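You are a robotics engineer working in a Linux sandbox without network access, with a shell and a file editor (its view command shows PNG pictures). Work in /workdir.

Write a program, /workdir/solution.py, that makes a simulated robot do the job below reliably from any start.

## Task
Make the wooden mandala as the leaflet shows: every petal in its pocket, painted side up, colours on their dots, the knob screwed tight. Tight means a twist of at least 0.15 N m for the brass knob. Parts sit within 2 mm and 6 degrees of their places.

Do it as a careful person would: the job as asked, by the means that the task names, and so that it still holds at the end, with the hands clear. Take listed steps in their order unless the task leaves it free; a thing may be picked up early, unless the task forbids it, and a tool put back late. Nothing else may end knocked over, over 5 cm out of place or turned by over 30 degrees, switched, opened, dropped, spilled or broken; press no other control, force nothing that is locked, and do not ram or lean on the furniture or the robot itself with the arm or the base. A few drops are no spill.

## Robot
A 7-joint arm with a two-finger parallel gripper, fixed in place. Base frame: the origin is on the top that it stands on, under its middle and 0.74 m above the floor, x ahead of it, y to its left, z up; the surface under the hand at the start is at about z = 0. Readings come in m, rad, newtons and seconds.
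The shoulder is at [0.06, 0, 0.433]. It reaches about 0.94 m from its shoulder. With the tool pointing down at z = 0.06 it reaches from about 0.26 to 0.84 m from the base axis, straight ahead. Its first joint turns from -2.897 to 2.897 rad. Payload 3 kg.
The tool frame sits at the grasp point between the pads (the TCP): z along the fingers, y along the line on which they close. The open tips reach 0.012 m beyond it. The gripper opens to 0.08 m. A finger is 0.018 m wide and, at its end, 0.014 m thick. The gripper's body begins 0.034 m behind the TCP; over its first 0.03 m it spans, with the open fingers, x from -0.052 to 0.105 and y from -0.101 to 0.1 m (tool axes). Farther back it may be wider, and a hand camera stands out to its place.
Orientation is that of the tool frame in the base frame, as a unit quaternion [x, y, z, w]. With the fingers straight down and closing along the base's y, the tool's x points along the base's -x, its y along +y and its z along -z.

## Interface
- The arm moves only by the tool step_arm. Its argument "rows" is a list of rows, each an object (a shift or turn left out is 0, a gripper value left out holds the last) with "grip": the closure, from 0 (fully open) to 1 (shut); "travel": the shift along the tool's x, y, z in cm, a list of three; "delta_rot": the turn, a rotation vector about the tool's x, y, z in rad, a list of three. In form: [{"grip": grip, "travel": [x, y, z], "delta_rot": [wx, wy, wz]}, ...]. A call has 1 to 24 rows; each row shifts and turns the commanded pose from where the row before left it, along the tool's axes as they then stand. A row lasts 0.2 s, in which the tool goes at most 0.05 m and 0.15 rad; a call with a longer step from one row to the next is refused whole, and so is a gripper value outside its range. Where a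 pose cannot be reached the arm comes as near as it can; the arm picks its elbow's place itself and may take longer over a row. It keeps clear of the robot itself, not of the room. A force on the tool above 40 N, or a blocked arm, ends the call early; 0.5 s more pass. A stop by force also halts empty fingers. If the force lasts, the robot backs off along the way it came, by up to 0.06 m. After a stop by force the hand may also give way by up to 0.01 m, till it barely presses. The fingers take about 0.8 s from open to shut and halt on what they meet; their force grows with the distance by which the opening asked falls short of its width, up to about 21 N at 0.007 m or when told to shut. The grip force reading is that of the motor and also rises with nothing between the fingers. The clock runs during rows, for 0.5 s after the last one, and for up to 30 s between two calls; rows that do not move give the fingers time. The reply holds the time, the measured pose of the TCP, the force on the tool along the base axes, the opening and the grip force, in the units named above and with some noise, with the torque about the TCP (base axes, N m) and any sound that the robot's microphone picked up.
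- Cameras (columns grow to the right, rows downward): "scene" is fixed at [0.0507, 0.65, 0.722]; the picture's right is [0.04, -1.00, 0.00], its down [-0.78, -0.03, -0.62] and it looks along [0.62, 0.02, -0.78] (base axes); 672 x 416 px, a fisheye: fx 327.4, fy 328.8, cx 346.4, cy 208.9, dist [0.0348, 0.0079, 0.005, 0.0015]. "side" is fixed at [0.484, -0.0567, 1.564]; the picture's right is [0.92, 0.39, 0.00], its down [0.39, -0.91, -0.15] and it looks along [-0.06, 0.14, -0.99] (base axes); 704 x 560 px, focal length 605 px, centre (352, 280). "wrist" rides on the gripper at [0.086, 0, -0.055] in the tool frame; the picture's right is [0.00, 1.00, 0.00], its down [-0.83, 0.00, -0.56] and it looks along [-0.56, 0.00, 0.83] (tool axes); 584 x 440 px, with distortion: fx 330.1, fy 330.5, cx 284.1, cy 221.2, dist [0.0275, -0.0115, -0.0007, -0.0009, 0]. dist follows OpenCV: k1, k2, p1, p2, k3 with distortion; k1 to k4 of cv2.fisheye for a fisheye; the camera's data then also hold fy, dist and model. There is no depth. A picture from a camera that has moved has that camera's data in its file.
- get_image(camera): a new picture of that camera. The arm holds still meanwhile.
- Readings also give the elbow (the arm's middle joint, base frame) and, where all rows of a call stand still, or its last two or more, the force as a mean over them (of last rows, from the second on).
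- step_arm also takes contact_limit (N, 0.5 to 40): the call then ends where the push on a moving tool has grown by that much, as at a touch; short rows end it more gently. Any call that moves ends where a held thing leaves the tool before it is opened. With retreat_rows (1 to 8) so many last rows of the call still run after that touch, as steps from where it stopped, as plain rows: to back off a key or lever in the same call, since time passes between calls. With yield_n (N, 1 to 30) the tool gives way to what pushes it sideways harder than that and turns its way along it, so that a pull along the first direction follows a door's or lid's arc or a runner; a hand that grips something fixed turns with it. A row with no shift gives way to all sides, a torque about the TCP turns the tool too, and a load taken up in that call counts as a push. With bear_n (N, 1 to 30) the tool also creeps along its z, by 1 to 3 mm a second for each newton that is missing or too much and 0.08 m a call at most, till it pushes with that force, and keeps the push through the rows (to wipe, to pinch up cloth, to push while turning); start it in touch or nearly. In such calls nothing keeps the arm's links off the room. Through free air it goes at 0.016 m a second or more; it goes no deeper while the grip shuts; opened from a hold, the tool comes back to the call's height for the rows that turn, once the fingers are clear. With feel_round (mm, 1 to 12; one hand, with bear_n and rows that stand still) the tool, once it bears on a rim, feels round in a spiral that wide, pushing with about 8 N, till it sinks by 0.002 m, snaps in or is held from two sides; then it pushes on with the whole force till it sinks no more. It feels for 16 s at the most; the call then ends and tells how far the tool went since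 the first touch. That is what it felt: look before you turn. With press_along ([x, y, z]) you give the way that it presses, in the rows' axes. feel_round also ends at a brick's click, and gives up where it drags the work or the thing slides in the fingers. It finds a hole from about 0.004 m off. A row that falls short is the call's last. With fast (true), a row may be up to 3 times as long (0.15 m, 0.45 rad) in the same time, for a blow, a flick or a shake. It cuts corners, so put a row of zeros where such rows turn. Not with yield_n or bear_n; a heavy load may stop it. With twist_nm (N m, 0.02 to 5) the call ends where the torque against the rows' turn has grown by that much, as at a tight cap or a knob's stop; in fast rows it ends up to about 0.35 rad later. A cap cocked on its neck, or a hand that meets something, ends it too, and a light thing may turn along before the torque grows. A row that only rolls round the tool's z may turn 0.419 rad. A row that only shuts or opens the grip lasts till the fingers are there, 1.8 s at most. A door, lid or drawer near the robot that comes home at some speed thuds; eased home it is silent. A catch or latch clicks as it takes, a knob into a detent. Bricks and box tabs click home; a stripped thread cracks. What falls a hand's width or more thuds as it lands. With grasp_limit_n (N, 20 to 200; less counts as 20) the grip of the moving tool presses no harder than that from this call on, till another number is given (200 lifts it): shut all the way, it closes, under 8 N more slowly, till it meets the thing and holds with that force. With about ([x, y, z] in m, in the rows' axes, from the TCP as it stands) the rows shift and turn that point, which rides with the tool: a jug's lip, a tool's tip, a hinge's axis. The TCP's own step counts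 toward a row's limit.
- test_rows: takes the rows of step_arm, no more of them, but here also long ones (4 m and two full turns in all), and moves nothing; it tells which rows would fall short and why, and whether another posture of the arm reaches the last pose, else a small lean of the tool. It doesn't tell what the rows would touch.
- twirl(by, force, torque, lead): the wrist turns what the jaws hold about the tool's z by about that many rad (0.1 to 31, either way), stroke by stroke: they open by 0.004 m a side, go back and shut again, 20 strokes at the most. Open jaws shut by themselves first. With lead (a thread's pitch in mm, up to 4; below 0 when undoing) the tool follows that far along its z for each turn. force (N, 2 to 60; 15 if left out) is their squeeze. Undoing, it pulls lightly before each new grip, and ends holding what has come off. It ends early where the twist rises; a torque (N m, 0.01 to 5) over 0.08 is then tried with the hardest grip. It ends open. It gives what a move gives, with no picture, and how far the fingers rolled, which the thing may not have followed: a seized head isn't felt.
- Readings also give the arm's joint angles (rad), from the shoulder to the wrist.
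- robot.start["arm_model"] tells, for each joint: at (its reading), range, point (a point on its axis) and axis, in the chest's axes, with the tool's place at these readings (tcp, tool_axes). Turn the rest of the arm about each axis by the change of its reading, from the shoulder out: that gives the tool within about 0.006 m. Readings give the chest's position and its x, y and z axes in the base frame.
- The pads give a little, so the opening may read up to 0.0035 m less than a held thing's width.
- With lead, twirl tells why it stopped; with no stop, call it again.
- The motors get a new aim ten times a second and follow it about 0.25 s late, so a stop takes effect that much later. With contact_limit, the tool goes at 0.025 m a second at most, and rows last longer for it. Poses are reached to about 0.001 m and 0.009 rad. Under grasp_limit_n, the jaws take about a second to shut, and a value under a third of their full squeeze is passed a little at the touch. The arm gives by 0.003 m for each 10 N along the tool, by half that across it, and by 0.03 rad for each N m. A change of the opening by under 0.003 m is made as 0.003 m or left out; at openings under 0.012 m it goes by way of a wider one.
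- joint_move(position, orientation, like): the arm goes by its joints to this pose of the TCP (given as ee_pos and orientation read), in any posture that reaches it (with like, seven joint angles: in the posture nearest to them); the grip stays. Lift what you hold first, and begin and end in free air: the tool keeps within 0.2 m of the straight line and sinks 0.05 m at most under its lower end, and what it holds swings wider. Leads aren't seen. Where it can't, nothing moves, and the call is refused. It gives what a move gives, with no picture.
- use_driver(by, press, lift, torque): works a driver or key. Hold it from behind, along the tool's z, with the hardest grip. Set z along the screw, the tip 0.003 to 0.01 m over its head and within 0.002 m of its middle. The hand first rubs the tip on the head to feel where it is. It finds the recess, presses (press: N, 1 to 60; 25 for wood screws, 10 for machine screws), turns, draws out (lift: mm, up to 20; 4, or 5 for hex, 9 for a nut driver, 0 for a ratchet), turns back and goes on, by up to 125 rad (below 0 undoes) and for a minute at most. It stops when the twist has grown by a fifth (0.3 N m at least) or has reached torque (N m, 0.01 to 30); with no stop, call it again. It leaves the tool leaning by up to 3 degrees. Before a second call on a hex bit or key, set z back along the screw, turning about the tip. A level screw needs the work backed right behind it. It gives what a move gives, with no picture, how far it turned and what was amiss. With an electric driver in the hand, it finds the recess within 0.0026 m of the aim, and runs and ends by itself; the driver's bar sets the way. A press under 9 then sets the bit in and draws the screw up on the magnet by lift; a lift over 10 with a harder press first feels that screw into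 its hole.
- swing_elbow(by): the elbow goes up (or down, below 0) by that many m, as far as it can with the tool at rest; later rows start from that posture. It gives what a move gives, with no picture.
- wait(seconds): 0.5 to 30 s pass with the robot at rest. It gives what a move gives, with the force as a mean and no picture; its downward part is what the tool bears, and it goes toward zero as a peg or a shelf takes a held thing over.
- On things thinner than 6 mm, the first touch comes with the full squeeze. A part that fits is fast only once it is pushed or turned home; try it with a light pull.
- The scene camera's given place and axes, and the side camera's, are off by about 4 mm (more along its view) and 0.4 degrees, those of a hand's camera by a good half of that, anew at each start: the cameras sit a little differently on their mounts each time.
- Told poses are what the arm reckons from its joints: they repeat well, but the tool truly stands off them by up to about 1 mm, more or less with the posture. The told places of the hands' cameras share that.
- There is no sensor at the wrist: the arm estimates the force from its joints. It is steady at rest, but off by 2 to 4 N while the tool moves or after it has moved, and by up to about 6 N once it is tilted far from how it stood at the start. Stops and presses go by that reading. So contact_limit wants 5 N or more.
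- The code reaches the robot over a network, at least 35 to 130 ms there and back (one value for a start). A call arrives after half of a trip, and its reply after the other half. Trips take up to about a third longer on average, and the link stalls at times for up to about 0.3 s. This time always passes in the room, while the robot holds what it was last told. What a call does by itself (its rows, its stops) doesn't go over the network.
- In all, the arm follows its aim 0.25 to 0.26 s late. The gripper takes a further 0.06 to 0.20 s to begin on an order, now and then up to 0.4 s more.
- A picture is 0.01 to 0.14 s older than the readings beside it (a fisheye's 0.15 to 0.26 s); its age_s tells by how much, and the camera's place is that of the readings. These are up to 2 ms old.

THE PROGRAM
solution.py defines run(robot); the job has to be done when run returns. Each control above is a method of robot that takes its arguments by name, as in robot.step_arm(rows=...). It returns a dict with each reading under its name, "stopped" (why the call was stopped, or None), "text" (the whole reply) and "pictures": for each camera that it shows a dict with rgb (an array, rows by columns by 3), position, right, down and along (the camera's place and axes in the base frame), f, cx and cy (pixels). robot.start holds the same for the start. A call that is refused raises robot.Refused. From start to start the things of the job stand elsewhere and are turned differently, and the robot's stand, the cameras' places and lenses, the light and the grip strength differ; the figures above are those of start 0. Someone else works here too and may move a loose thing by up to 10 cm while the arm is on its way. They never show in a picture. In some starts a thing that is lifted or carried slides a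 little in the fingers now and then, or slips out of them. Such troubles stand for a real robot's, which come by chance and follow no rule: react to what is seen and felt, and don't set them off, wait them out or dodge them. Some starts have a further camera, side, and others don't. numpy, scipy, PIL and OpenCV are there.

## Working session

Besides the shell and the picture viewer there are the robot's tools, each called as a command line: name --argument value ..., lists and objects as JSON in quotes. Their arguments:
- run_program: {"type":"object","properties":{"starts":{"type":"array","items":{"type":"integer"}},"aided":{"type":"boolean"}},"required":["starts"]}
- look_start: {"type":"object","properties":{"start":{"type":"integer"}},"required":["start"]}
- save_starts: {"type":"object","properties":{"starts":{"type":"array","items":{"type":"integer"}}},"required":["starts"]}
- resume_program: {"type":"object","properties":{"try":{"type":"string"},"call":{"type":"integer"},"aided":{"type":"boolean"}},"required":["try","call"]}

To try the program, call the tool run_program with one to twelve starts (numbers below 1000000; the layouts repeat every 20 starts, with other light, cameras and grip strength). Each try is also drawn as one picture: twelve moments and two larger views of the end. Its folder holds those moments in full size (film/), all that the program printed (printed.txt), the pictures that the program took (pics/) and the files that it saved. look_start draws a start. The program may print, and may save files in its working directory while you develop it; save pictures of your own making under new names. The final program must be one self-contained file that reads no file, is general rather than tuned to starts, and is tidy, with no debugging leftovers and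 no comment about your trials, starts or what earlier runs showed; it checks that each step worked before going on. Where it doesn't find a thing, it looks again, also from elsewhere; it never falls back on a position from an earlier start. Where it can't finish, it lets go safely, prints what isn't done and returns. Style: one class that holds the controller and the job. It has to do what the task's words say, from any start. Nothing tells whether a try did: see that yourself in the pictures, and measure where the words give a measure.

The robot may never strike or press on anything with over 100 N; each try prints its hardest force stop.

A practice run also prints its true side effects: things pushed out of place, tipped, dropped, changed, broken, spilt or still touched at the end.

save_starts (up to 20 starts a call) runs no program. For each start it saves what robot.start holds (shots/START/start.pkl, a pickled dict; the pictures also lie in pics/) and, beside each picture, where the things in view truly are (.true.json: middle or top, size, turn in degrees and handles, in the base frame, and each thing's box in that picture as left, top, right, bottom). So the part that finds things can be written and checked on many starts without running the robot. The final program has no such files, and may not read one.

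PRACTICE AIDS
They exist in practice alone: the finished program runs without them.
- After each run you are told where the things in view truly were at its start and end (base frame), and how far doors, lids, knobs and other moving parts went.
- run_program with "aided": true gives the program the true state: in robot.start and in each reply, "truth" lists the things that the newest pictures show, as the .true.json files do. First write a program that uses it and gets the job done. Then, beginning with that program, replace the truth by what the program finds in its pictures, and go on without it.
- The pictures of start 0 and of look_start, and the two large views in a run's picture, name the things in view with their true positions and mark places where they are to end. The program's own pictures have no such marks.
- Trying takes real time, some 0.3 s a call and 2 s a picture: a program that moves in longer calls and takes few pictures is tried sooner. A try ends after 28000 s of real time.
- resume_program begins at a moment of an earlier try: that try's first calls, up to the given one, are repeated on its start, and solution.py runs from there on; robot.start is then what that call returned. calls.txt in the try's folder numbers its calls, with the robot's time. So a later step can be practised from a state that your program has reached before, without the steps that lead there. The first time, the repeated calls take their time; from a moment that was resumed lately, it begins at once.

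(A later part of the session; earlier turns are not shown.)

View /workdir/v/a.png

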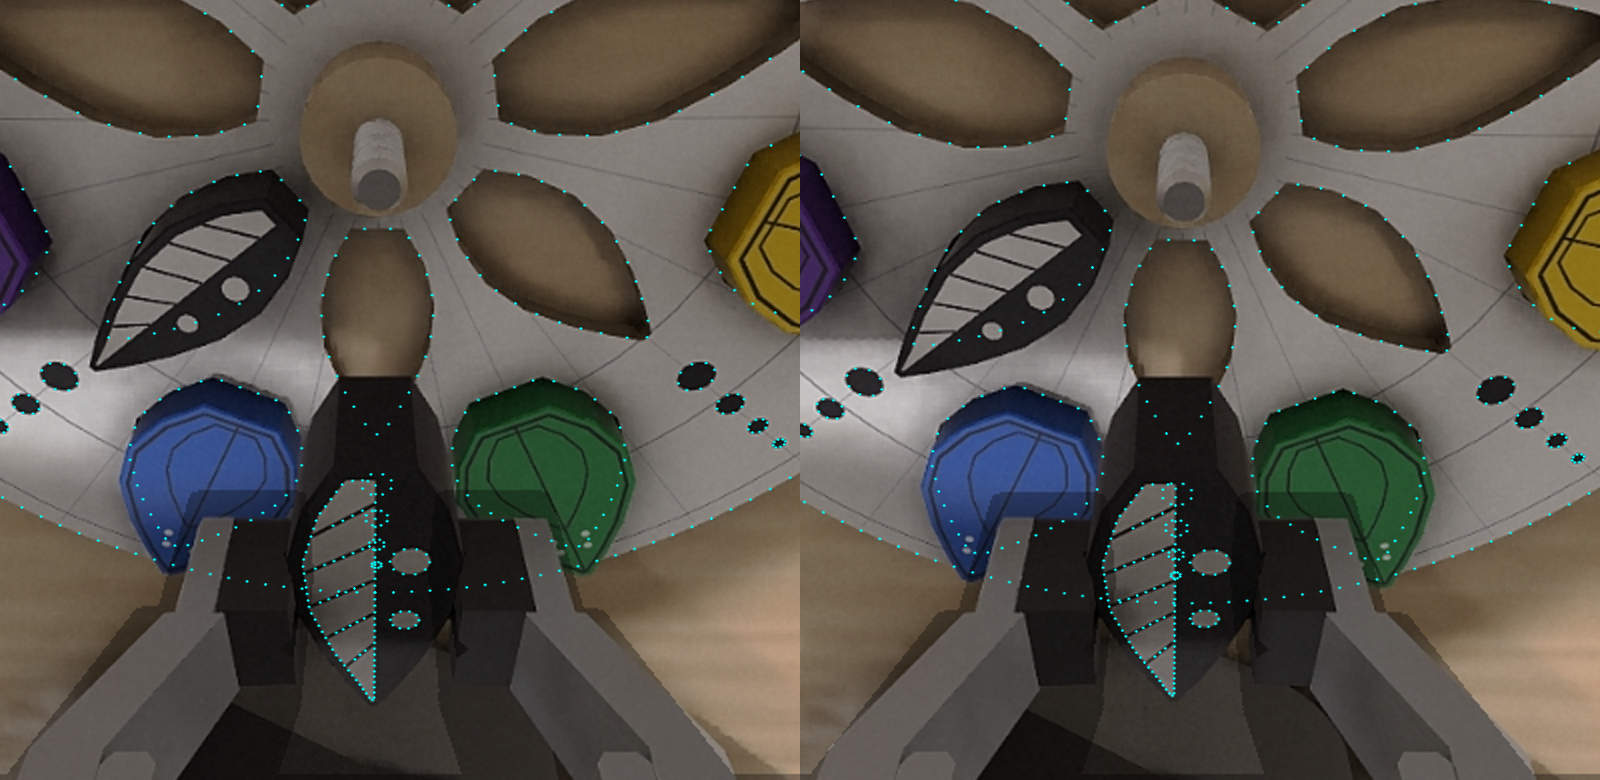

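```bash
cd /workdir; wc -l src/*.py; cat src/a_head.py src/b_things.py | cut -c1-220
```

```text
   84 src/a_head.py
  122 src/b_things.py
  260 src/c_vision.py
  212 src/d_arm.py
  691 src/e_job.py
   69 src/z_debug.py
 1438 total
"""Builds the wooden mandala with a 7-joint arm, guided by the camera on its wrist.

Lengths are in metres and angles in radians, except for outlines, which are listed in
millimetres. A pose is a 4 x 4 matrix in the base frame. A part's frame lies in the middle
of its foot, with z up and x toward its tip.
"""
import heapq
from dataclasses import dataclass, field
from types import SimpleNamespace

import cv2
import numpy as np
from scipy.ndimage import gaussian_filter1d, maximum_filter
from scipy.optimize import linear_sum_assignment
from scipy.spatial import ConvexHull
from scipy.spatial.transform import Rotation

UP = np.array([0.0, 0.0, 1.0])


# ---------------------------------------------------------------- poses

def turn(axis, angle):
    """Rotation matrices about a coordinate axis (0, 1, 2) for one angle or an array of them."""
    angle = np.asarray(angle, float)
    i, j = (axis + 1) % 3, (axis + 2) % 3
    matrix = np.zeros(angle.shape + (3, 3))
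    matrix[..., axis, axis] = 1
    matrix[..., i, i] = matrix[..., j, j] = np.cos(angle)
    matrix[..., j, i] = np.sin(angle)
    matrix[..., i, j] = -np.sin(angle)
    return matrix


def pose_of(position=(0, 0, 0), rotation=np.eye(3)):
    pose = np.eye(4)
    pose[:3, :3], pose[:3, 3] = rotation, position
    return pose


def flat(x, y, z, yaw=0.0):
    return pose_of((x, y, z), turn(2, yaw))


def nudge(pose, step):
    """The pose shifted by step[:3] and turned by step[3:], both in its own axes."""
    return pose @ pose_of(step[:3], cv2.Rodrigues(np.array(step[3:], float))[0])


def offset(pose, other):
    """The step that nudges a pose onto another."""
    between = np.linalg.inv(pose) @ other
    return np.r_[between[:3, 3], Rotation.from_matrix(between[:3, :3]).as_rotvec()]


def shifted(pose, shift):
    return pose_of(pose[:3, 3] + shift, pose[:3, :3])


def carry(pose, points):
    return points @ pose[:3, :3].T + pose[:3, 3]


def yaw_of(pose):
    return np.arctan2(pose[1, 0], pose[0, 0])


def lean_of(pose):
    return np.arccos(np.clip(pose[2, 2], -1, 1))


def apart(pose, other):
    """Level distance between two poses."""
    return np.linalg.norm(pose[:2, 3] - other[:2, 3])


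def wrap(angle):
    return (angle + np.pi) % (2 * np.pi) - np.pi


def pointing_down(yaw, tilt=0.0):
    """Tool axes with the camera behind the fingers as seen along yaw, and raised by tilt."""
    return turn(2, yaw) @ turn(1, tilt) @ np.diag([-1.0, 1.0, -1.0])


# ---------------------------------------------------------------- the things of the job

def leaf(*half):
    """A counter-clockwise outline from its half on the +y side, listed from foot to tip."""
    half = np.array(half, float) / 1000
    return np.vstack([half * [1, -1], half[half[:, 1] > 0][::-1]])


def circle(x, y, diameter, corners=16):
    angles = np.arange(corners) * 2 * np.pi / corners
    return (np.c_[np.cos(angles), np.sin(angles)] * diameter / 2 / np.cos(np.pi / corners) + [x, y]) / 1000


def line(*points):
    return np.array(points, float) / 1000


def closed(outline):
    return np.vstack([outline, outline[:1]])


def around(outline, count):
    """Copies of an outline, turned evenly round the origin."""
    return [outline @ turn(2, 2 * np.pi * k / count)[:2, :2].T for k in range(count)]


def at_height(outline, z):
    return np.c_[outline, np.full(len(outline), z)]


def prism(outline, low, high):
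    return np.vstack([at_height(outline, low), at_height(outline, high)])


def drawing(z, shade, marks, spacing, frame=np.eye(4)):
    """A flat print at height z. Each mark is (outline, shade): a patch of that shade, or a thin
    dark line where the shade is None. It comes with points along all edges, their normals
    (toward the brighter side) and whether they lie on a line."""
    points, normals, on_line = [], [], []
    for outline, inside in marks:
        path = outline if inside is None else closed(outline)
        for a, b in zip(path[:-1], path[1:]):
            length = np.linalg.norm(b - a)
            count = max(1, round(length / spacing))
            outward = np.array([b[1] - a[1], a[0] - b[0], 0]) / length
            for k in range(count):
                points.append(np.r_[a + (b - a) * (k + 0.5) / count, z])
                normals.append(outward if inside is None or inside < 0.8 else -outward)
                on_line.append(inside is None)
    normals = np.array(normals) @ frame[:3, :3].T
    return SimpleNamespace(z=z, shade=shade, marks=marks, points=carry(frame, np.array(points)), normals=normals,
                           tangents=np.cross(normals, frame[:3, 2]), on_line=np.array(on_line))


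POCKETS = 7
BOARD_RADIUS, BOARD_TOP, POCKET_FLOOR, HUB_TOP, STUD_TOP = 0.14, 0.023, 0.017, 0.036, 0.0565
OUTER_SEAT, INNER_SEAT, COLOUR_DOT = 0.1003, 0.0488, 0.0965
OUTER_POCKET = leaf((69.5, 9), (78.5, 17), (89.5, 21.5), (101.8, 20.6), (114.1, 14.7), (124.1, 7.8), (131.4, 1.7))
INNER_POCKET = leaf((21.5, 5.2), (29.4, 9.7), (39.2, 12.3), (50.2, 11.8), (61.1, 8.5), (69.8, 4.6), (76.4, 1.1))
BOARD = drawing(BOARD_TOP, 0.55, (
    [(circle(0, 0, 279.8, 160), 1.0)]
    + [(pocket, 0.5) for pocket in around(OUTER_POCKET @ turn(2, np.pi / POCKETS)[:2, :2].T, POCKETS)]
    + [(pocket, 0.5) for pocket in around(INNER_POCKET, POCKETS)]
    + [(dot, 0.2) for x, size in ((94, 8.1), (107, 6.2), (118, 4.4), (127, 2.8))
       for dot in around(circle(x, 0, size, 8), POCKETS)]), 0.005)
HUB = prism(circle(0, 0, 26), BOARD_TOP, HUB_TOP)
STUD = prism(circle(0, 0, 8), HUB_TOP, STUD_TOP)

PETAL_OUTLINE = leaf((-30.2, 8.7), (-21.8, 16.1), (-11, 20.6), (1, 19.8), (13.2, 14), (23, 7.2), (30.2, 1.1))
PETAL_PRINT = drawing(0.016, 0.5, (
    [(closed(leaf((-28.57, 7.91), (-20.94, 14.62), (-10.67, 18.86), (0.49, 18.08), (12.39, 12.43), (21.56, 6.18),
                  (28.06, 0.71))), None),
     (closed(leaf((-26.59, 4.74), (-21.61, 8.86), (-15.16, 11.43), (-8.01, 10.86), (-1, 7.74), (4.52, 4.19),
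                  (8.95, 0.92))), None),
     (line((-25, 0), (26, 0)), None)]
    + [(circle(x, side * y, 2.25, 6), 1.0) for x, y in ((13.52, 4.24), (18.1, 3.57)) for side in (1, -1)]), 0.002)

DOTTED_OUTLINE = leaf((-26.6, 4.8), (-19.1, 8.9), (-9.7, 11.5), (1, 11), (11.5, 7.8), (20, 4.1), (26.6, 0.7))
DOTTED_PRINT = drawing(0.019, 0.2, (
    [(line((-24.85, 0), (-24.85, -3.75), (-18.46, -7.42), (-9.36, -9.84), (0.95, -9.39), (11.36, -6.14),
           (19.44, -2.57), (24.5, -0.5), (24.5, 0)), 1.0),
     (circle(-9.79, 4.71, 5.35, 10), 1.0), (circle(3.09, 4.36, 4.15, 10), 1.0)]
    + [(line((x, -1), end), None) for x, end in ((-20.09, (-16.3, -6.1)), (-12.72, (-7.78, -8.8)), (-5.26, (-0.41, -8.4)),
                                                 (2.34, (6.8, -6.2)), (10.2, (13.68, -3.4)))]), 0.0015)

DISC_OUTLINE = circle(0, 0, 58, 24)
DISC_PRINT = drawing(0.012, 1.0, (
    [(closed(circle(0, 0, 39.15, 42)), None), (circle(0, 0, 9.2), 0.5)]
    + [(dot, 0.2) for dot in around(circle(22.35, 0, 3.25, 6), 14)]
    + [(arc, None) for arc in around(np.roll(circle(22.35, 0, 9.5, 12), 3, axis=0)[:7], 14)]), 0.003)

KNOB_OUTLINE = circle(0, 0, 28, 24)
KNOB_BODY = np.vstack([at_height(KNOB_OUTLINE * size, z) for size, z in
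                       ((1, 0), (1, 0.0105), (0.85, 0.0135), (0.6, 0.0156), (0.25, 0.0168))])


def kind(outline, height, art, repeats, holds, sink, body=None):
    """What there is to know of a kind of part. Its print looks alike so many times in a turn (repeats).
    A hold is (heading in degrees, x in mm); sink is how far its foot has to stand out below the fingers."""
    return SimpleNamespace(outline=outline, height=height, art=art, repeats=repeats, holds=holds, sink=sink,
                           body=prism(outline, 0, height) if body is None else body)


PETAL = kind(PETAL_OUTLINE, 0.016, PETAL_PRINT, 1, [(0, -7), (24, -5), (-24, -5)], 0.0072)
DOTTED = kind(DOTTED_OUTLINE, 0.019, DOTTED_PRINT, 1, [(0, 1.5), (0, 4.5), (0, -2)], 0.0076)
DISC = kind(DISC_OUTLINE, 0.012, DISC_PRINT, 14, [(k * 180 / 7, 0) for k in range(7)], 0.0025)
KNOB = kind(KNOB_OUTLINE, 0.017, None, 8, [(k * 22.5, 0) for k in range(8)], 0.0018, KNOB_BODY)

# The hue of each paint as an angle in degrees, as hue_of() gives it.
HUES = {'green': 201, 'yellow': 275, 'orange': 305, 'red': 15, 'pink': 45, 'purple': 77, 'blue': 127}
KINDS = {**dict.fromkeys(HUES, PETAL), 'dotted': DOTTED, 'disc': DISC, 'knob': KNOB}
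LEAFLET_STEPS = (('green', 'yellow', 'orange', 'red'), ('pink', 'purple', 'blue'), ('dotted',) * POCKETS,
                 ('disc',), ('knob',))

# The leaflet's stand and the table, in a frame whose x points from the board to the leaflet.
SHEET_FOOT = drawing(0.003, 0.65, [(line((166, -211.5), (230, -211.5), (230, 211.5), (166, 211.5)), 1.0)], 0.01)
SHEET_FOOT_RIM = line((146, -240), (186, -240), (186, 240), (146, 240))
SHEET_EDGES = drawing(0.0, 0.65, [(line((0, -211.5), (299, -211.5), (299, 211.5), (0, 211.5)), 1.0)], 0.01,
                      pose_of((0.166, 0, 0.003), turn(1, -np.pi / 3)))
SHEET = np.array([(x, y, z) for y in (-0.214, 0.214) for x, z in ((0.162, 0), (0.316, 0.268), (0.365, 0.268), (0.365, 0))])
TABLE_BACK, TABLE_FRONT, TABLE_SIDE = 0.385, -0.4, 0.59
```

```bash
cd /workdir; cat src/c_vision.py
```

```text
# ---------------------------------------------------------------- pictures

def make_view(picture, mount):
    """A wrist picture with its camera, whose told pose is corrected by the step mount."""
    u, _, vt = np.linalg.svd(np.array([picture['right'], picture['down'], picture['along']], float).T)
    told = pose_of(picture['position'], u @ vt)
    rgb = np.asarray(picture['rgb'], np.float32)
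    hidden = np.ones(rgb.shape[:2], np.uint8)
    hidden[3:-3, 3:-3] = 0
    return SimpleNamespace(rgb=rgb, told=told, camera=nudge(told, mount), hidden=hidden,
                           focal=np.array([picture['f'], picture.get('fy', picture['f'])]),
                           centre=np.array([picture['cx'], picture['cy']]),
                           dist=np.r_[picture.get('dist', []), np.zeros(5)][:5])


def project(view, points, camera=None):
    camera = view.camera if camera is None else camera
    local = (points - camera[:3, 3]) @ camera[:3, :3]
    depth = np.maximum(local[..., 2], 1e-3)
    x, y = local[..., 0] / depth, local[..., 1] / depth
    k1, k2, p1, p2, k3 = view.dist
    r2 = np.minimum(x * x + y * y, 2.0)
    radial = 1 + r2 * (k1 + r2 * (k2 + r2 * k3))
    twist = 2 * np.clip(x * y, -1, 1)
    u = x * radial + p1 * twist + p2 * (r2 + 2 * np.minimum(x * x, 2))
    v = y * radial + p2 * twist + p1 * (r2 + 2 * np.minimum(y * y, 2))
    return np.stack([u, v], -1) * view.focal + view.centre


def sample(image, pixels, mode=cv2.INTER_LINEAR):
    pixels = np.clip(pixels, -9, 9999).astype(np.float32)
    if pixels.ndim == 2:
        return sample(image, pixels[None], mode)[0]
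    return cv2.remap(image, pixels, None, mode, borderMode=cv2.BORDER_REPLICATE)


def covered(view, solids, margin=3):
    """The view with the pixels that these convex solids cover marked as hidden."""
    hidden = view.hidden.copy()
    for corners in solids:
        ahead = (corners - view.camera[:3, 3]) @ view.camera[:3, 2] > 0.005
        if ahead.sum() > 2:
            hull = cv2.convexHull(np.clip(project(view, corners[ahead]), -9000, 9000).round().astype(np.int32))
            cv2.fillConvexPoly(hidden, hull, 1)
            cv2.polylines(hidden, [hull], True, 1, 2 * margin + 1)
    return SimpleNamespace(**{**vars(view), 'hidden': hidden})


def shown(view, points):
    return sample(view.hidden, project(view, points), cv2.INTER_NEAREST) == 0


def plan_view(view, plane, half, cell):
    """The picture laid onto the x-y plane of a pose: colours, what is in sight, and the cells' places."""
    steps = np.arange(-round(half / cell), round(half / cell) + 1) * cell
    x, y = np.meshgrid(steps, steps)
    places = carry(plane, np.stack([x, y, np.zeros_like(x)], -1))
    pixels = project(view, places)
    blur = 0.4 * cell * view.focal[0] / np.linalg.norm(plane[:3, 3] - view.camera[:3, 3])
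    rgb = cv2.GaussianBlur(view.rgb, (0, 0), blur) if blur > 0.5 else view.rgb
    return sample(rgb, pixels), sample(view.hidden, pixels, cv2.INTER_NEAREST) == 0, places


def grey(rgb):
    return rgb.mean(-1) + 12


def bluish(rgb):
    """Brightness in the colours that best tell white paint from wood."""
    return 0.25 * rgb[..., 1] + 0.75 * rgb[..., 2] + 12


def blueness(rgb):
    """Blue against red: high on white, lower on wood, lowest on brass, and the same in shadow."""
    return (rgb[..., 2] + 8) / (rgb[..., 0] + 8)


def detail(image, seen, fine, coarse):
    """What is left of an image without its grain and its slow changes of light."""
    seen = seen.astype(np.float32)
    sharp, soft = (cv2.GaussianBlur(image * seen, (0, 0), s) / (cv2.GaussianBlur(seen, (0, 0), s) + 1e-4)
                   for s in (fine, coarse))
    return (sharp - soft) * seen


def painted(art, yaw, half, cell):
    """A print, turned by yaw, as the logarithm of its brightness in a plan view."""
    size, fine = 2 * round(half / cell) + 1, 4
    image = np.full((size * fine, size * fine), art.shade, np.float32)
    for outline, shade in art.marks:
        corners = (outline @ turn(2, yaw)[:2, :2].T / cell + size / 2) * fine - 0.5
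        corners = [np.round(corners * 16).astype(np.int32)]
        if shade is None:
            cv2.polylines(image, corners, False, 0.15, max(1, round(0.0006 / cell * fine)), shift=4)
        else:
            cv2.fillPoly(image, corners, shade, shift=4)
    return np.log(cv2.resize(image, (size, size), interpolation=cv2.INTER_AREA))


def search(view, channel, art, rim, near, reach, cell, yaws, coarse=4):
    """The best match of a print, within the outline rim, in the plane of the pose near: (score, pose)."""
    half = np.linalg.norm(rim, axis=1).max() + cell
    rgb, seen, places = plan_view(view, nudge(near, [0, 0, art.z, 0, 0, 0]), round(half / cell) * cell + reach, cell)
    image = detail(np.log(channel(rgb)), seen, 0.8, coarse)
    best = (-1.0, near)
    for yaw in yaws:
        template = painted(art, yaw, half, cell)
        inside = np.zeros_like(template)
        cv2.fillPoly(inside, [np.round(rim @ turn(2, yaw)[:2, :2].T / cell + len(inside) // 2).astype(np.int32)], 1)
        template = detail(template, np.ones_like(inside), 0.8, coarse) * inside
        power = cv2.matchTemplate(image * image, inside, cv2.TM_CCORR) + 1e-4 * inside.sum()
        score = cv2.matchTemplate(image, template, cv2.TM_CCORR) / np.sqrt(power * (template ** 2).sum())
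        _, top, _, (column, row) = cv2.minMaxLoc(score)
        if top > best[0]:
            x, y = (np.array([column, row]) - len(score) // 2) * cell
            best = (top, near @ flat(x, y, 0, yaw))
    return best


def find_edges(view, image, art, pose, reach):
    """Looks across each edge of a print for its image, up to reach pixels away.

    Gives the print's points that were found, their pixels and normals in the picture, and how
    many points were in sight."""
    points = carry(pose, art.points)
    pixels = project(view, points)
    normals = art.normals @ pose[:3, :3].T
    along = project(view, points + 1e-4 * art.tangents @ pose[:3, :3].T) - pixels
    along /= np.linalg.norm(along, axis=1, keepdims=True) + 1e-12
    across = along[:, ::-1] * [1, -1]
    across *= np.sign(((project(view, points + 1e-4 * normals) - pixels) * across).sum(1))[:, None]
    steps = np.arange(-reach - 3, reach + 3.1, 0.5)
    rungs = pixels[:, None] + steps[:, None] * across[:, None]
    profile = sum(sample(image, rungs + side * along[:, None], cv2.INTER_CUBIC) for side in (-0.8, 0, 0.8))
    profile /= profile.mean(1, keepdims=True)
    response = np.where(art.on_line[:, None], 9 * gaussian_filter1d(profile, 2.0, order=2, mode='nearest', truncate=6),
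                        4 * gaussian_filter1d(profile, 1.5, order=1, mode='nearest'))[:, 5:-5]
    steps = steps[5:-5]
    index = (response * np.exp(-0.5 * (steps / reach) ** 2))[:, 1:-1].argmax(1) + 1
    rows = np.arange(len(index))
    for _ in range(2):
        index = np.clip(index + np.stack([response[rows, index + k] for k in (-1, 0, 1)]).argmax(0) - 1, 1, len(steps) - 2)
    before, peak, after = (response[rows, index + k] for k in (-1, 0, 1))
    shift = steps[index] + 0.25 * (before - after) / np.minimum(before - 2 * peak + after, -1e-9)
    in_sight = sample(view.hidden, pixels, cv2.INTER_NEAREST) == 0
    good = in_sight & (peak > 0.04) & (peak >= before) & (peak >= after)
    return SimpleNamespace(points=art.points[good], pixels=(pixels + shift[:, None] * across)[good],
                           normals=across[good], in_sight=in_sight.sum())


def edge_errors(view, edges, pose, camera=None):
    return ((project(view, carry(pose, edges.points), camera) - edges.pixels) * edges.normals).sum(1)


def solve(errors, step, spread, tolerance):
    """Robust least squares on pixel errors, with a prior of the given spread round a zero step."""
    for _ in range(4):
        now = errors(step)
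        slope = np.array([errors(step + 1e-6 * unit) - now for unit in np.eye(len(step))]).T / 1e-6
        weighted = slope.T / (1 + (now / tolerance) ** 2) / (2 * tolerance) ** 2
        step = step - np.linalg.solve(weighted @ slope + np.diag(spread ** -2), weighted @ now + step / spread ** 2)
    return step


def refine(view, image, art, guess, spread, reaches=(5, 3, 2)):
    """Fits a print to a picture, from a guess that is good to spread: (share of edges that fit, pose).

    art may be a function that gives the edges for a pose."""
    step = np.zeros(6)
    for reach in reaches:
        pose = nudge(guess, step)
        edges = find_edges(view, image, art(pose) if callable(art) else art, pose, reach)
        if len(edges.points) < 12:
            return 0.0, guess
        step = solve(lambda s: edge_errors(view, edges, nudge(guess, s)), step, np.asarray(spread), reach / 6)
    pose = nudge(guess, step)
    return (np.abs(edge_errors(view, edges, pose)) < 0.8).sum() / edges.in_sight, pose


def silhouette(view, corners):
    """For refine(): the edges of a convex body's outline in a picture, with the outside the brighter."""
    def edges(pose):
        ring = corners[ConvexHull(project(view, carry(pose, corners))).vertices]
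        runs = np.roll(ring, -1, axis=0) - ring
        counts = np.maximum(1, np.round(np.linalg.norm(runs, axis=1) / 0.0015)).astype(int)
        points = np.array([a + run * (k + 0.5) / n for a, run, n in zip(ring, runs, counts) for k in range(n)])
        return SimpleNamespace(points=points, normals=(points - corners.mean(0)) * 50, on_line=np.zeros(len(points), bool),
                               tangents=np.repeat(runs / np.linalg.norm(runs, axis=1)[:, None], counts, axis=0))
    return edges


def hue_of(rgb):
    """Hue in degrees and strength of colour, both as seen from the colour of wood."""
    level = np.log(rgb + 15)
    red, blue = level[..., 0] - level[..., 1] - 0.16, level[..., 2] - level[..., 1] + 0.2
    return np.degrees(np.arctan2(blue, red)), np.hypot(red, blue)


def hue_gaps(hue):
    """How far a hue lies from that of each paint, along a new last axis."""
    return np.abs((np.asarray(hue)[..., None] - list(HUES.values()) + 180) % 360 - 180)


def spot_parts(view, table):
    """The patches on the table that look like parts, as (name, place)."""
    cell = 0.0025
    plane = nudge(table, [0, 0, 0.01, 0, 0, 0])
    rgb, seen, places = plan_view(view, plane, TABLE_SIDE, cell)
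    local = carry(np.linalg.inv(table), places)
    rays = view.camera[:3, 3] - places
    seen &= ((local[..., 0] > TABLE_FRONT) & (local[..., 0] < TABLE_BACK - 0.025) & (np.abs(local[..., 1]) < TABLE_SIDE - 0.02)
             & (rays[..., 2] > 0.45 * np.linalg.norm(rays, axis=2)))
    if seen.sum() < 500:
        return []
    hue, strength = hue_of(rgb)
    painted_over = cv2.morphologyEx((seen & (strength > 0.34)).astype(np.uint8), cv2.MORPH_OPEN, np.ones((3, 3), np.uint8))
    paint = np.where(painted_over, hue_gaps(hue).argmin(-1), -1)
    light = np.where(seen, rgb.max(-1), np.median(rgb.max(-1)[seen]))
    dark = seen & (light < 0.55 * cv2.medianBlur(light.astype(np.uint8), 41))
    dark &= cv2.dilate(painted_over, np.ones((5, 5), np.uint8)) == 0
    reach = cv2.getStructuringElement(cv2.MORPH_ELLIPSE, (25, 25)).astype(np.float32)
    sight = cv2.filter2D(seen.astype(np.float32), -1, reach / reach.sum())
    score, pose = search(view, grey, DISC_PRINT, DISC_OUTLINE, table, TABLE_SIDE - 0.04, 0.002, [0, 0.22], 4)
    spots = [('disc', pose[:3, 3])] if score > 0.5 else []
    for name, mask in [(name, paint == k) for k, name in enumerate(HUES)] + [('dotted', dark)]:
        if mask.sum() < 30:
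            continue
        area = cv2.filter2D(mask.astype(np.float32), -1, reach) * (cell * 1000) ** 2
        mass = cv2.GaussianBlur(mask.astype(np.float32), (0, 0), 0.012 / cell)
        for row, column in np.argwhere((mass == maximum_filter(mass, 17)) & (area > 280) & (sight > 0.75)):
            place = places[row, column]
            if name == 'dotted':
                if mass[row, column] > 0.2 and all(np.linalg.norm(place - other) > 0.033 for _, other in spots):
                    spots.append((name, place))
            elif area[row, column] > 1200 or (name != 'yellow' and area[row, column] > 750):
                spots.append((name, place))
            elif name == 'yellow' and area[row, column] > 420:
                spots.append(('knob', place))
    return spots


def fit_part(view, name, guess, spread, reaches=(4, 3, 2)):
    """Fits a part's print, or the knob's outline, to a picture: (share of edges that fit, pose)."""
    part = KINDS[name]
    if part.art is None:
        return refine(view, blueness(view.rgb), silhouette(view, part.body), guess, spread, reaches)
    return refine(view, grey(view.rgb), part.art, guess, spread, reaches)


def measure_part(view, name, near, reach, spread):
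    """The pose of a part that lies face up within reach of the pose near, at any heading; or None."""
    part = KINDS[name]
    if part.art is None:
        share, pose = fit_part(view, name, near, np.r_[reach, reach, spread[2] / 3, 1e-3, 1e-3, 1e-3], (16, 8, 4, 2))
    else:
        yaws = np.arange(0, 2 * np.pi / part.repeats, 2 * np.pi / 56)
        share, pose = fit_part(view, name, search(view, grey, part.art, part.outline, near, reach, 0.001, yaws, 3)[1], spread)
    return pose if share > 0.7 and shown(view, carry(pose, part.body)).mean() > 0.7 else None
```

```bash
cd /workdir; cat src/d_arm.py
```

```text
# ---------------------------------------------------------------- the arm and the room

SHOULDER = np.array([0.06, 0, 0.433])
UPPER_ARM, FOREARM, WRIST = np.array([[0.0825, 0, 0.316], [-0.0825, 0, 0.384], [-0.088, 0, 0.207]])
JOINT_LOW = np.array([-2.862, -1.728, -2.862, 0.105, -2.862, -0.576, -3.648])
JOINT_HIGH = np.array([2.862, 1.728, 2.862, 3.037, 2.862, 2.4, 2.077])
CAMERA_AT, CAMERA_TILT, WIDEST = np.array([0.086, 0, -0.055]), 0.597, 0.08


def box(x, y, z):
    return np.array([(a, b, c) for a in x for b in y for c in z], float)


def skin(bodies, spacing):
    """Points over the surfaces of convex bodies, which are given by their corners."""
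    shares = np.array([(i, j, 24 - i - j) for i in range(25) for j in range(25 - i)]) / 24
    points = np.vstack(bodies + [shares @ body[facet] for body in bodies for facet in ConvexHull(body).simplices])
    kept = np.unique(np.floor(points / spacing), axis=0, return_index=True)[1]
    return np.vstack(bodies + [points[kept]])


def solid(corners):
    """The planes that bound the convex hull of the corners."""
    return np.unique(ConvexHull(corners).equations.round(5), axis=0).astype(np.float32)


def distance(points, solids):
    """For each point, no more than its distance from the nearest solid; negative inside one."""
    cloud = points.reshape(-1, 3).T.astype(np.float32)
    nearest = np.full(cloud.shape[1], 1.0, np.float32)
    for planes in solids:
        nearest = np.minimum(nearest, (planes[:, :3] @ cloud + planes[:, 3:]).max(0))
    return nearest.reshape(points.shape[:-1])


HAND = skin([np.vstack([box((-0.021, 0.021), (-0.1, 0.1), [-0.034]), box((-0.026, 0.026), (-0.104, 0.104), [-0.05]),
                        box((-0.033, 0.033), (-0.1, 0.1), [-0.112])]),
             box((-0.053, -0.03), (-0.019, 0.019), (-0.09, -0.044)),
             np.vstack([box([0.03], (-0.007, 0.007), (-0.098, -0.082)), box([0.08], (-0.007, 0.007), (-0.077, -0.062))]),
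             np.array([(x, y, z) for y in (-0.015, 0.015)
                       for x, z in ((0.107, -0.068), (0.094, -0.046), (0.071, -0.062), (0.087, -0.084))])], 0.014)
PLATE = box((-0.2, 0.147), (-0.13, 0.22), (0.069, 0.1))
STAND = [PLATE, box((-0.21, -0.11), (0.12, 0.22), (-0.1, 1.5)), prism(circle(0, 0, 200, 12), 0, 0.07),
         np.vstack([at_height(leaf((-80, 80), (-60, 97), (75, 90), (96, 79), (121, 46), (135, 12)), 0.1),
                    box((-0.07, 0.05), (-0.078, 0.078), [0.19]), at_height(circle(60, 0, 120, 8), 0.24)]),
         np.vstack([at_height(circle(60, 0, 120, 12), 0.2), prism(circle(60, 0, 160, 12), 0.36, 0.52)])]


def fingers(gap):
    """The corners of the two fingertips and the two shanks, in the tool frame."""
    tip = box((-0.009, 0.009), (0, 0.0145), (-0.008, 0.012))
    shank = np.vstack([box((-0.01, 0.01), (0, 0.017), [-0.008]), box((-0.011, 0.011), (0.008, 0.03), [-0.04])])
    return [(corners + [0, gap / 2, 0]) * [1, side, 1] for corners in (tip, shank) for side in (1, -1)]


FINGER = skin(fingers(0)[::2], 0.005)


def finger_points(gap):
    return np.vstack([(FINGER + [0, gap / 2, 0]) * [1, side, 1] for side in (1, -1)])


def slab(top):
    return np.array([[0, 0, 1, -top]], np.float32)


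def arm_frames(joints):
    """The rotations of the seven links, the elbow, the wrist and the tool point."""
    rotations = [turn(2, joints[..., 0])]
    for k in range(1, 7):
        rotations.append(rotations[-1] @ turn(1 if k % 2 else 2, joints[..., k]))
    elbow = SHOULDER + rotations[2] @ UPPER_ARM
    wrist = elbow + rotations[3] @ FOREARM
    return rotations, elbow, wrist, wrist + rotations[5] @ WRIST


def tool_at(joints):
    rotations, _, _, tool = arm_frames(joints)
    return pose_of(tool, rotations[6])


def postures(pose, count=160):
    """The postures that reach a pose of the tool, found for a range of angles of the last joint."""
    q7 = np.linspace(JOINT_LOW[6], JOINT_HIGH[6], count)
    link6 = pose[:3, :3] @ turn(2, -q7)
    reach = pose[:3, 3] - link6 @ WRIST - SHOULDER
    cos, sin = UPPER_ARM @ FOREARM, -np.cross(UPPER_ARM, FOREARM)[1]
    bend = ((reach ** 2).sum(1) - UPPER_ARM @ UPPER_ARM - FOREARM @ FOREARM) / 2 / np.hypot(cos, sin)
    found = []
    with np.errstate(invalid='ignore'):
        q4 = np.arctan2(sin, cos) + np.arccos(bend)
        in_link4 = turn(1, -q4) @ UPPER_ARM + FOREARM
        in_link6 = np.einsum('nji,nj->ni', link6, reach)
        swing = np.arccos(in_link4[:, 2] / np.hypot(in_link6[:, 0], in_link6[:, 2]))
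        for side in (1, -1):
            q6 = wrap(np.arctan2(-in_link6[:, 0], in_link6[:, 2]) + side * swing)
            link5 = link6 @ turn(1, -q6)
            in_link5 = np.einsum('nji,nj->ni', link5, reach)
            q5 = wrap(np.arctan2(in_link4[:, 1], in_link4[:, 0]) - np.arctan2(in_link5[:, 1], in_link5[:, 0]))
            link3 = link5 @ turn(2, -q5) @ turn(1, -q4)
            q1, q3 = np.arctan2(link3[:, 1, 2], link3[:, 0, 2]), np.arctan2(link3[:, 2, 1], -link3[:, 2, 0])
            q2 = np.arccos(np.clip(link3[:, 2, 2], -1, 1))
            found += [np.c_[q1, q2, q3, q4, q5, q6, q7], np.c_[wrap(q1 + np.pi), -q2, wrap(q3 + np.pi), q4, q5, q6, q7]]
        found = np.vstack(found)
        return found[((found > JOINT_LOW + 0.05) & (found < JOINT_HIGH - 0.05)).all(1) & (np.abs(found[:, 2]) < 1.9)]


def link_room(joints, solids):
    """For each posture, the room between the links and the solids."""
    rotations, elbow, wrist, tool = arm_frames(joints)
    balls = ([(elbow, 3, (0, y, 0), 0.063) for y in (-0.05, 0.05)]
             + [(wrist, 4, at, radius) for at, radius in (
                 ((0, 0, -0.33), 0.063), ((0, 0, -0.26), 0.063), ((0, 0.03, -0.2), 0.06), ((0, 0.08, -0.13), 0.04),
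                 ((0, 0.08, -0.07), 0.04), ((0, 0.065, 0), 0.06))]
             + [(wrist, 5, at, 0.056) for at in ((0, 0, 0), (-0.045, 0, 0), (-0.088, 0, -0.02), (-0.088, 0, 0.025))]
             + [(tool, 6, (0, 0, -0.135), 0.048)] + [(tool, 6, (-0.042, y, -0.13), 0.032) for y in (-0.042, 0.042)])
    centres = np.stack([origin + rotations[link] @ np.array(at, float) for origin, link, at, _ in balls], 1)
    return (distance(centres, solids) - [ball[3] for ball in balls]).min(1)


def awkwardness(joints):
    """A cost for postures with the elbow off to a side, the arm stretched or a joint near its stop."""
    to_stop = np.minimum(joints - JOINT_LOW, JOINT_HIGH - joints)
    return (0.5 * np.abs(joints[:, 2]) + 0.15 * np.abs(joints[:, 4]) + 5 * np.maximum(0, 0.3 - to_stop).sum(1)
            + 4 * np.maximum(0, 0.9 - joints[:, 3]))


def grips(part, spare):
    """The ways to hold a part, the plainest first: (cost, the tool's pose in the part's frame, width).

    Spare ones take it at any heading, and only serve to move it about."""
    tilts = [0.0] if part is KNOB and not spare else [0, -0.15, 0.15, 0.3, 0.45, 0.6, 0.72, 0.85] + [-0.3, -0.45] * spare
    holds = [(heading, x, 0.25 * (k > 0) * (part.repeats == 1)) for k, (heading, x) in enumerate(part.holds)]
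    if spare and part.repeats == 1:
        holds += [(heading, part.outline[:, 0].mean() * 500, 0.5 + abs(np.sin(np.radians(2 * heading))))
                  for heading in range(15, 180, 15)]
    found = []
    for heading, x, cost in holds:
        across = turn(2, np.radians(heading))[:2, 1]
        reach = (part.outline - [x / 1000, 0]) @ across
        middle = [x / 1000, 0] + across * (reach.max() + reach.min()) / 2
        for tilt in tilts:
            height = (0.003 if spare else part.sink) + 0.012 * np.cos(tilt) + 0.009 * abs(np.sin(tilt))
            found += [(cost + abs(tilt) * (1.5 if tilt > 0 else 3),
                       pose_of((*middle, height), pointing_down(np.radians(heading) + flip, tilt)), np.ptp(reach))
                      for flip in (0, np.pi)]
    return sorted(found, key=lambda way: way[0])


def sweep_is_clear(start, end, shape, solids, lean=np.pi):
    """Whether the joints can go straight from one posture to another. shape holds the points that ride
    on the tool; lean limits how far the tool's vertical may swing on the way."""
    joints = np.linspace(start, end, 4 + int(np.abs(end - start).sum() / 0.06))
    rotations, _, _, tool = arm_frames(joints)
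    straight = np.linspace(tool[0], tool[-1], len(tool))
    if (np.linalg.norm(tool - straight, axis=1).max() > 0.15 or tool[:, 2].min() < straight[:, 2].min() - 0.03
            or tool[:, 2].max() > straight[:, 2].max() + 0.06 or (rotations[6][:, 2] @ rotations[6][0, 2]).min() < np.cos(lean)):
        return False
    allowed = np.minimum(0.006, 0.3 * np.minimum(*(np.linalg.norm(tool - tool[k], axis=1) for k in (0, -1))))
    links = link_room(joints, solids)
    if (links < allowed + min(0, links[0], links[-1]) - 1e-3).any():
        return False
    hand = distance(shape @ rotations[6].transpose(0, 2, 1) + tool[:, None], solids).min(1)
    return (hand > allowed + min(0, hand[0], hand[-1]) - 1e-3).all()


def route(start, goal, shape, solids, laden, rng):
    """Postures that lead clear of the solids from start to goal; or None.

    A laden hand keeps its load level and as low as it can, so that it does not fall far."""
    lean = 0.14 if laden else np.pi
    if sweep_is_clear(start, goal, shape, solids, lean):
        return [goal]
    ends = [tool_at(start), tool_at(goal)]
    stops, tested = [start, goal], {}
    rounds = [(0.05, 0.03, 50), (0.1, 0.04, 150), (0.12, 0.12, 100)] if laden else [(0.03, 0.3, 30), (0.12, 0.4, 60)]
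    for scatter, headroom, count in rounds + [(0.25, 0.4, 150)]:
        for share in np.clip(rng.uniform(-0.15, 1.15, count), 0, 1):
            between = start + share * (goal - start)
            pose = tool_at(between)
            vertical = (1 - share) * ends[0][2, :3] + share * ends[1][2, :3]
            levelling = Rotation.align_vectors([UP], [pose[:3, :3] @ vertical])[0].as_matrix()
            height = (1 - share) * ends[0][2, 3] + share * ends[1][2, 3] + rng.uniform(0, headroom)
            pose = pose_of(np.r_[pose[:2, 3] + rng.normal(0, scatter, 2), height],
                           turn(2, rng.normal(0, 4 * scatter)) @ levelling @ pose[:3, :3])
            options = postures(pose, 80) if distance(carry(pose, shape), solids).min() > 0.008 else []
            options = options[link_room(options, solids) > 0.01] if len(options) else options
            if len(options):
                stops.append(options[np.linalg.norm(options - between, axis=1).argmin()])
        joints = np.array(stops)
        toll = 0.5 + 15 * laden * np.maximum(0, arm_frames(joints)[3][:, 2] - max(end[2, 3] for end in ends))
        cost = np.linalg.norm(joints[:, None] - joints, axis=2)
        queue, before = [(0.0, 0.0, 0, 0)], {}
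        while queue:
            _, spent, here, last = heapq.heappop(queue)
            if here in before:
                continue
            if (last, here) not in tested:
                tested[last, here] = here == 0 or sweep_is_clear(joints[last], joints[here], shape, solids, lean)
            if not tested[last, here]:
                continue
            before[here] = last
            if here == 1:
                path = [1]
                while before[path[0]]:
                    path.insert(0, before[path[0]])
                return list(joints[path])
            for onward in {1, *np.argsort(cost[here])[:24]} - set(before):
                total = spent + cost[here, onward] + toll[onward]
                heapq.heappush(queue, (total + cost[onward, 1], total, onward, here))
    return None
```

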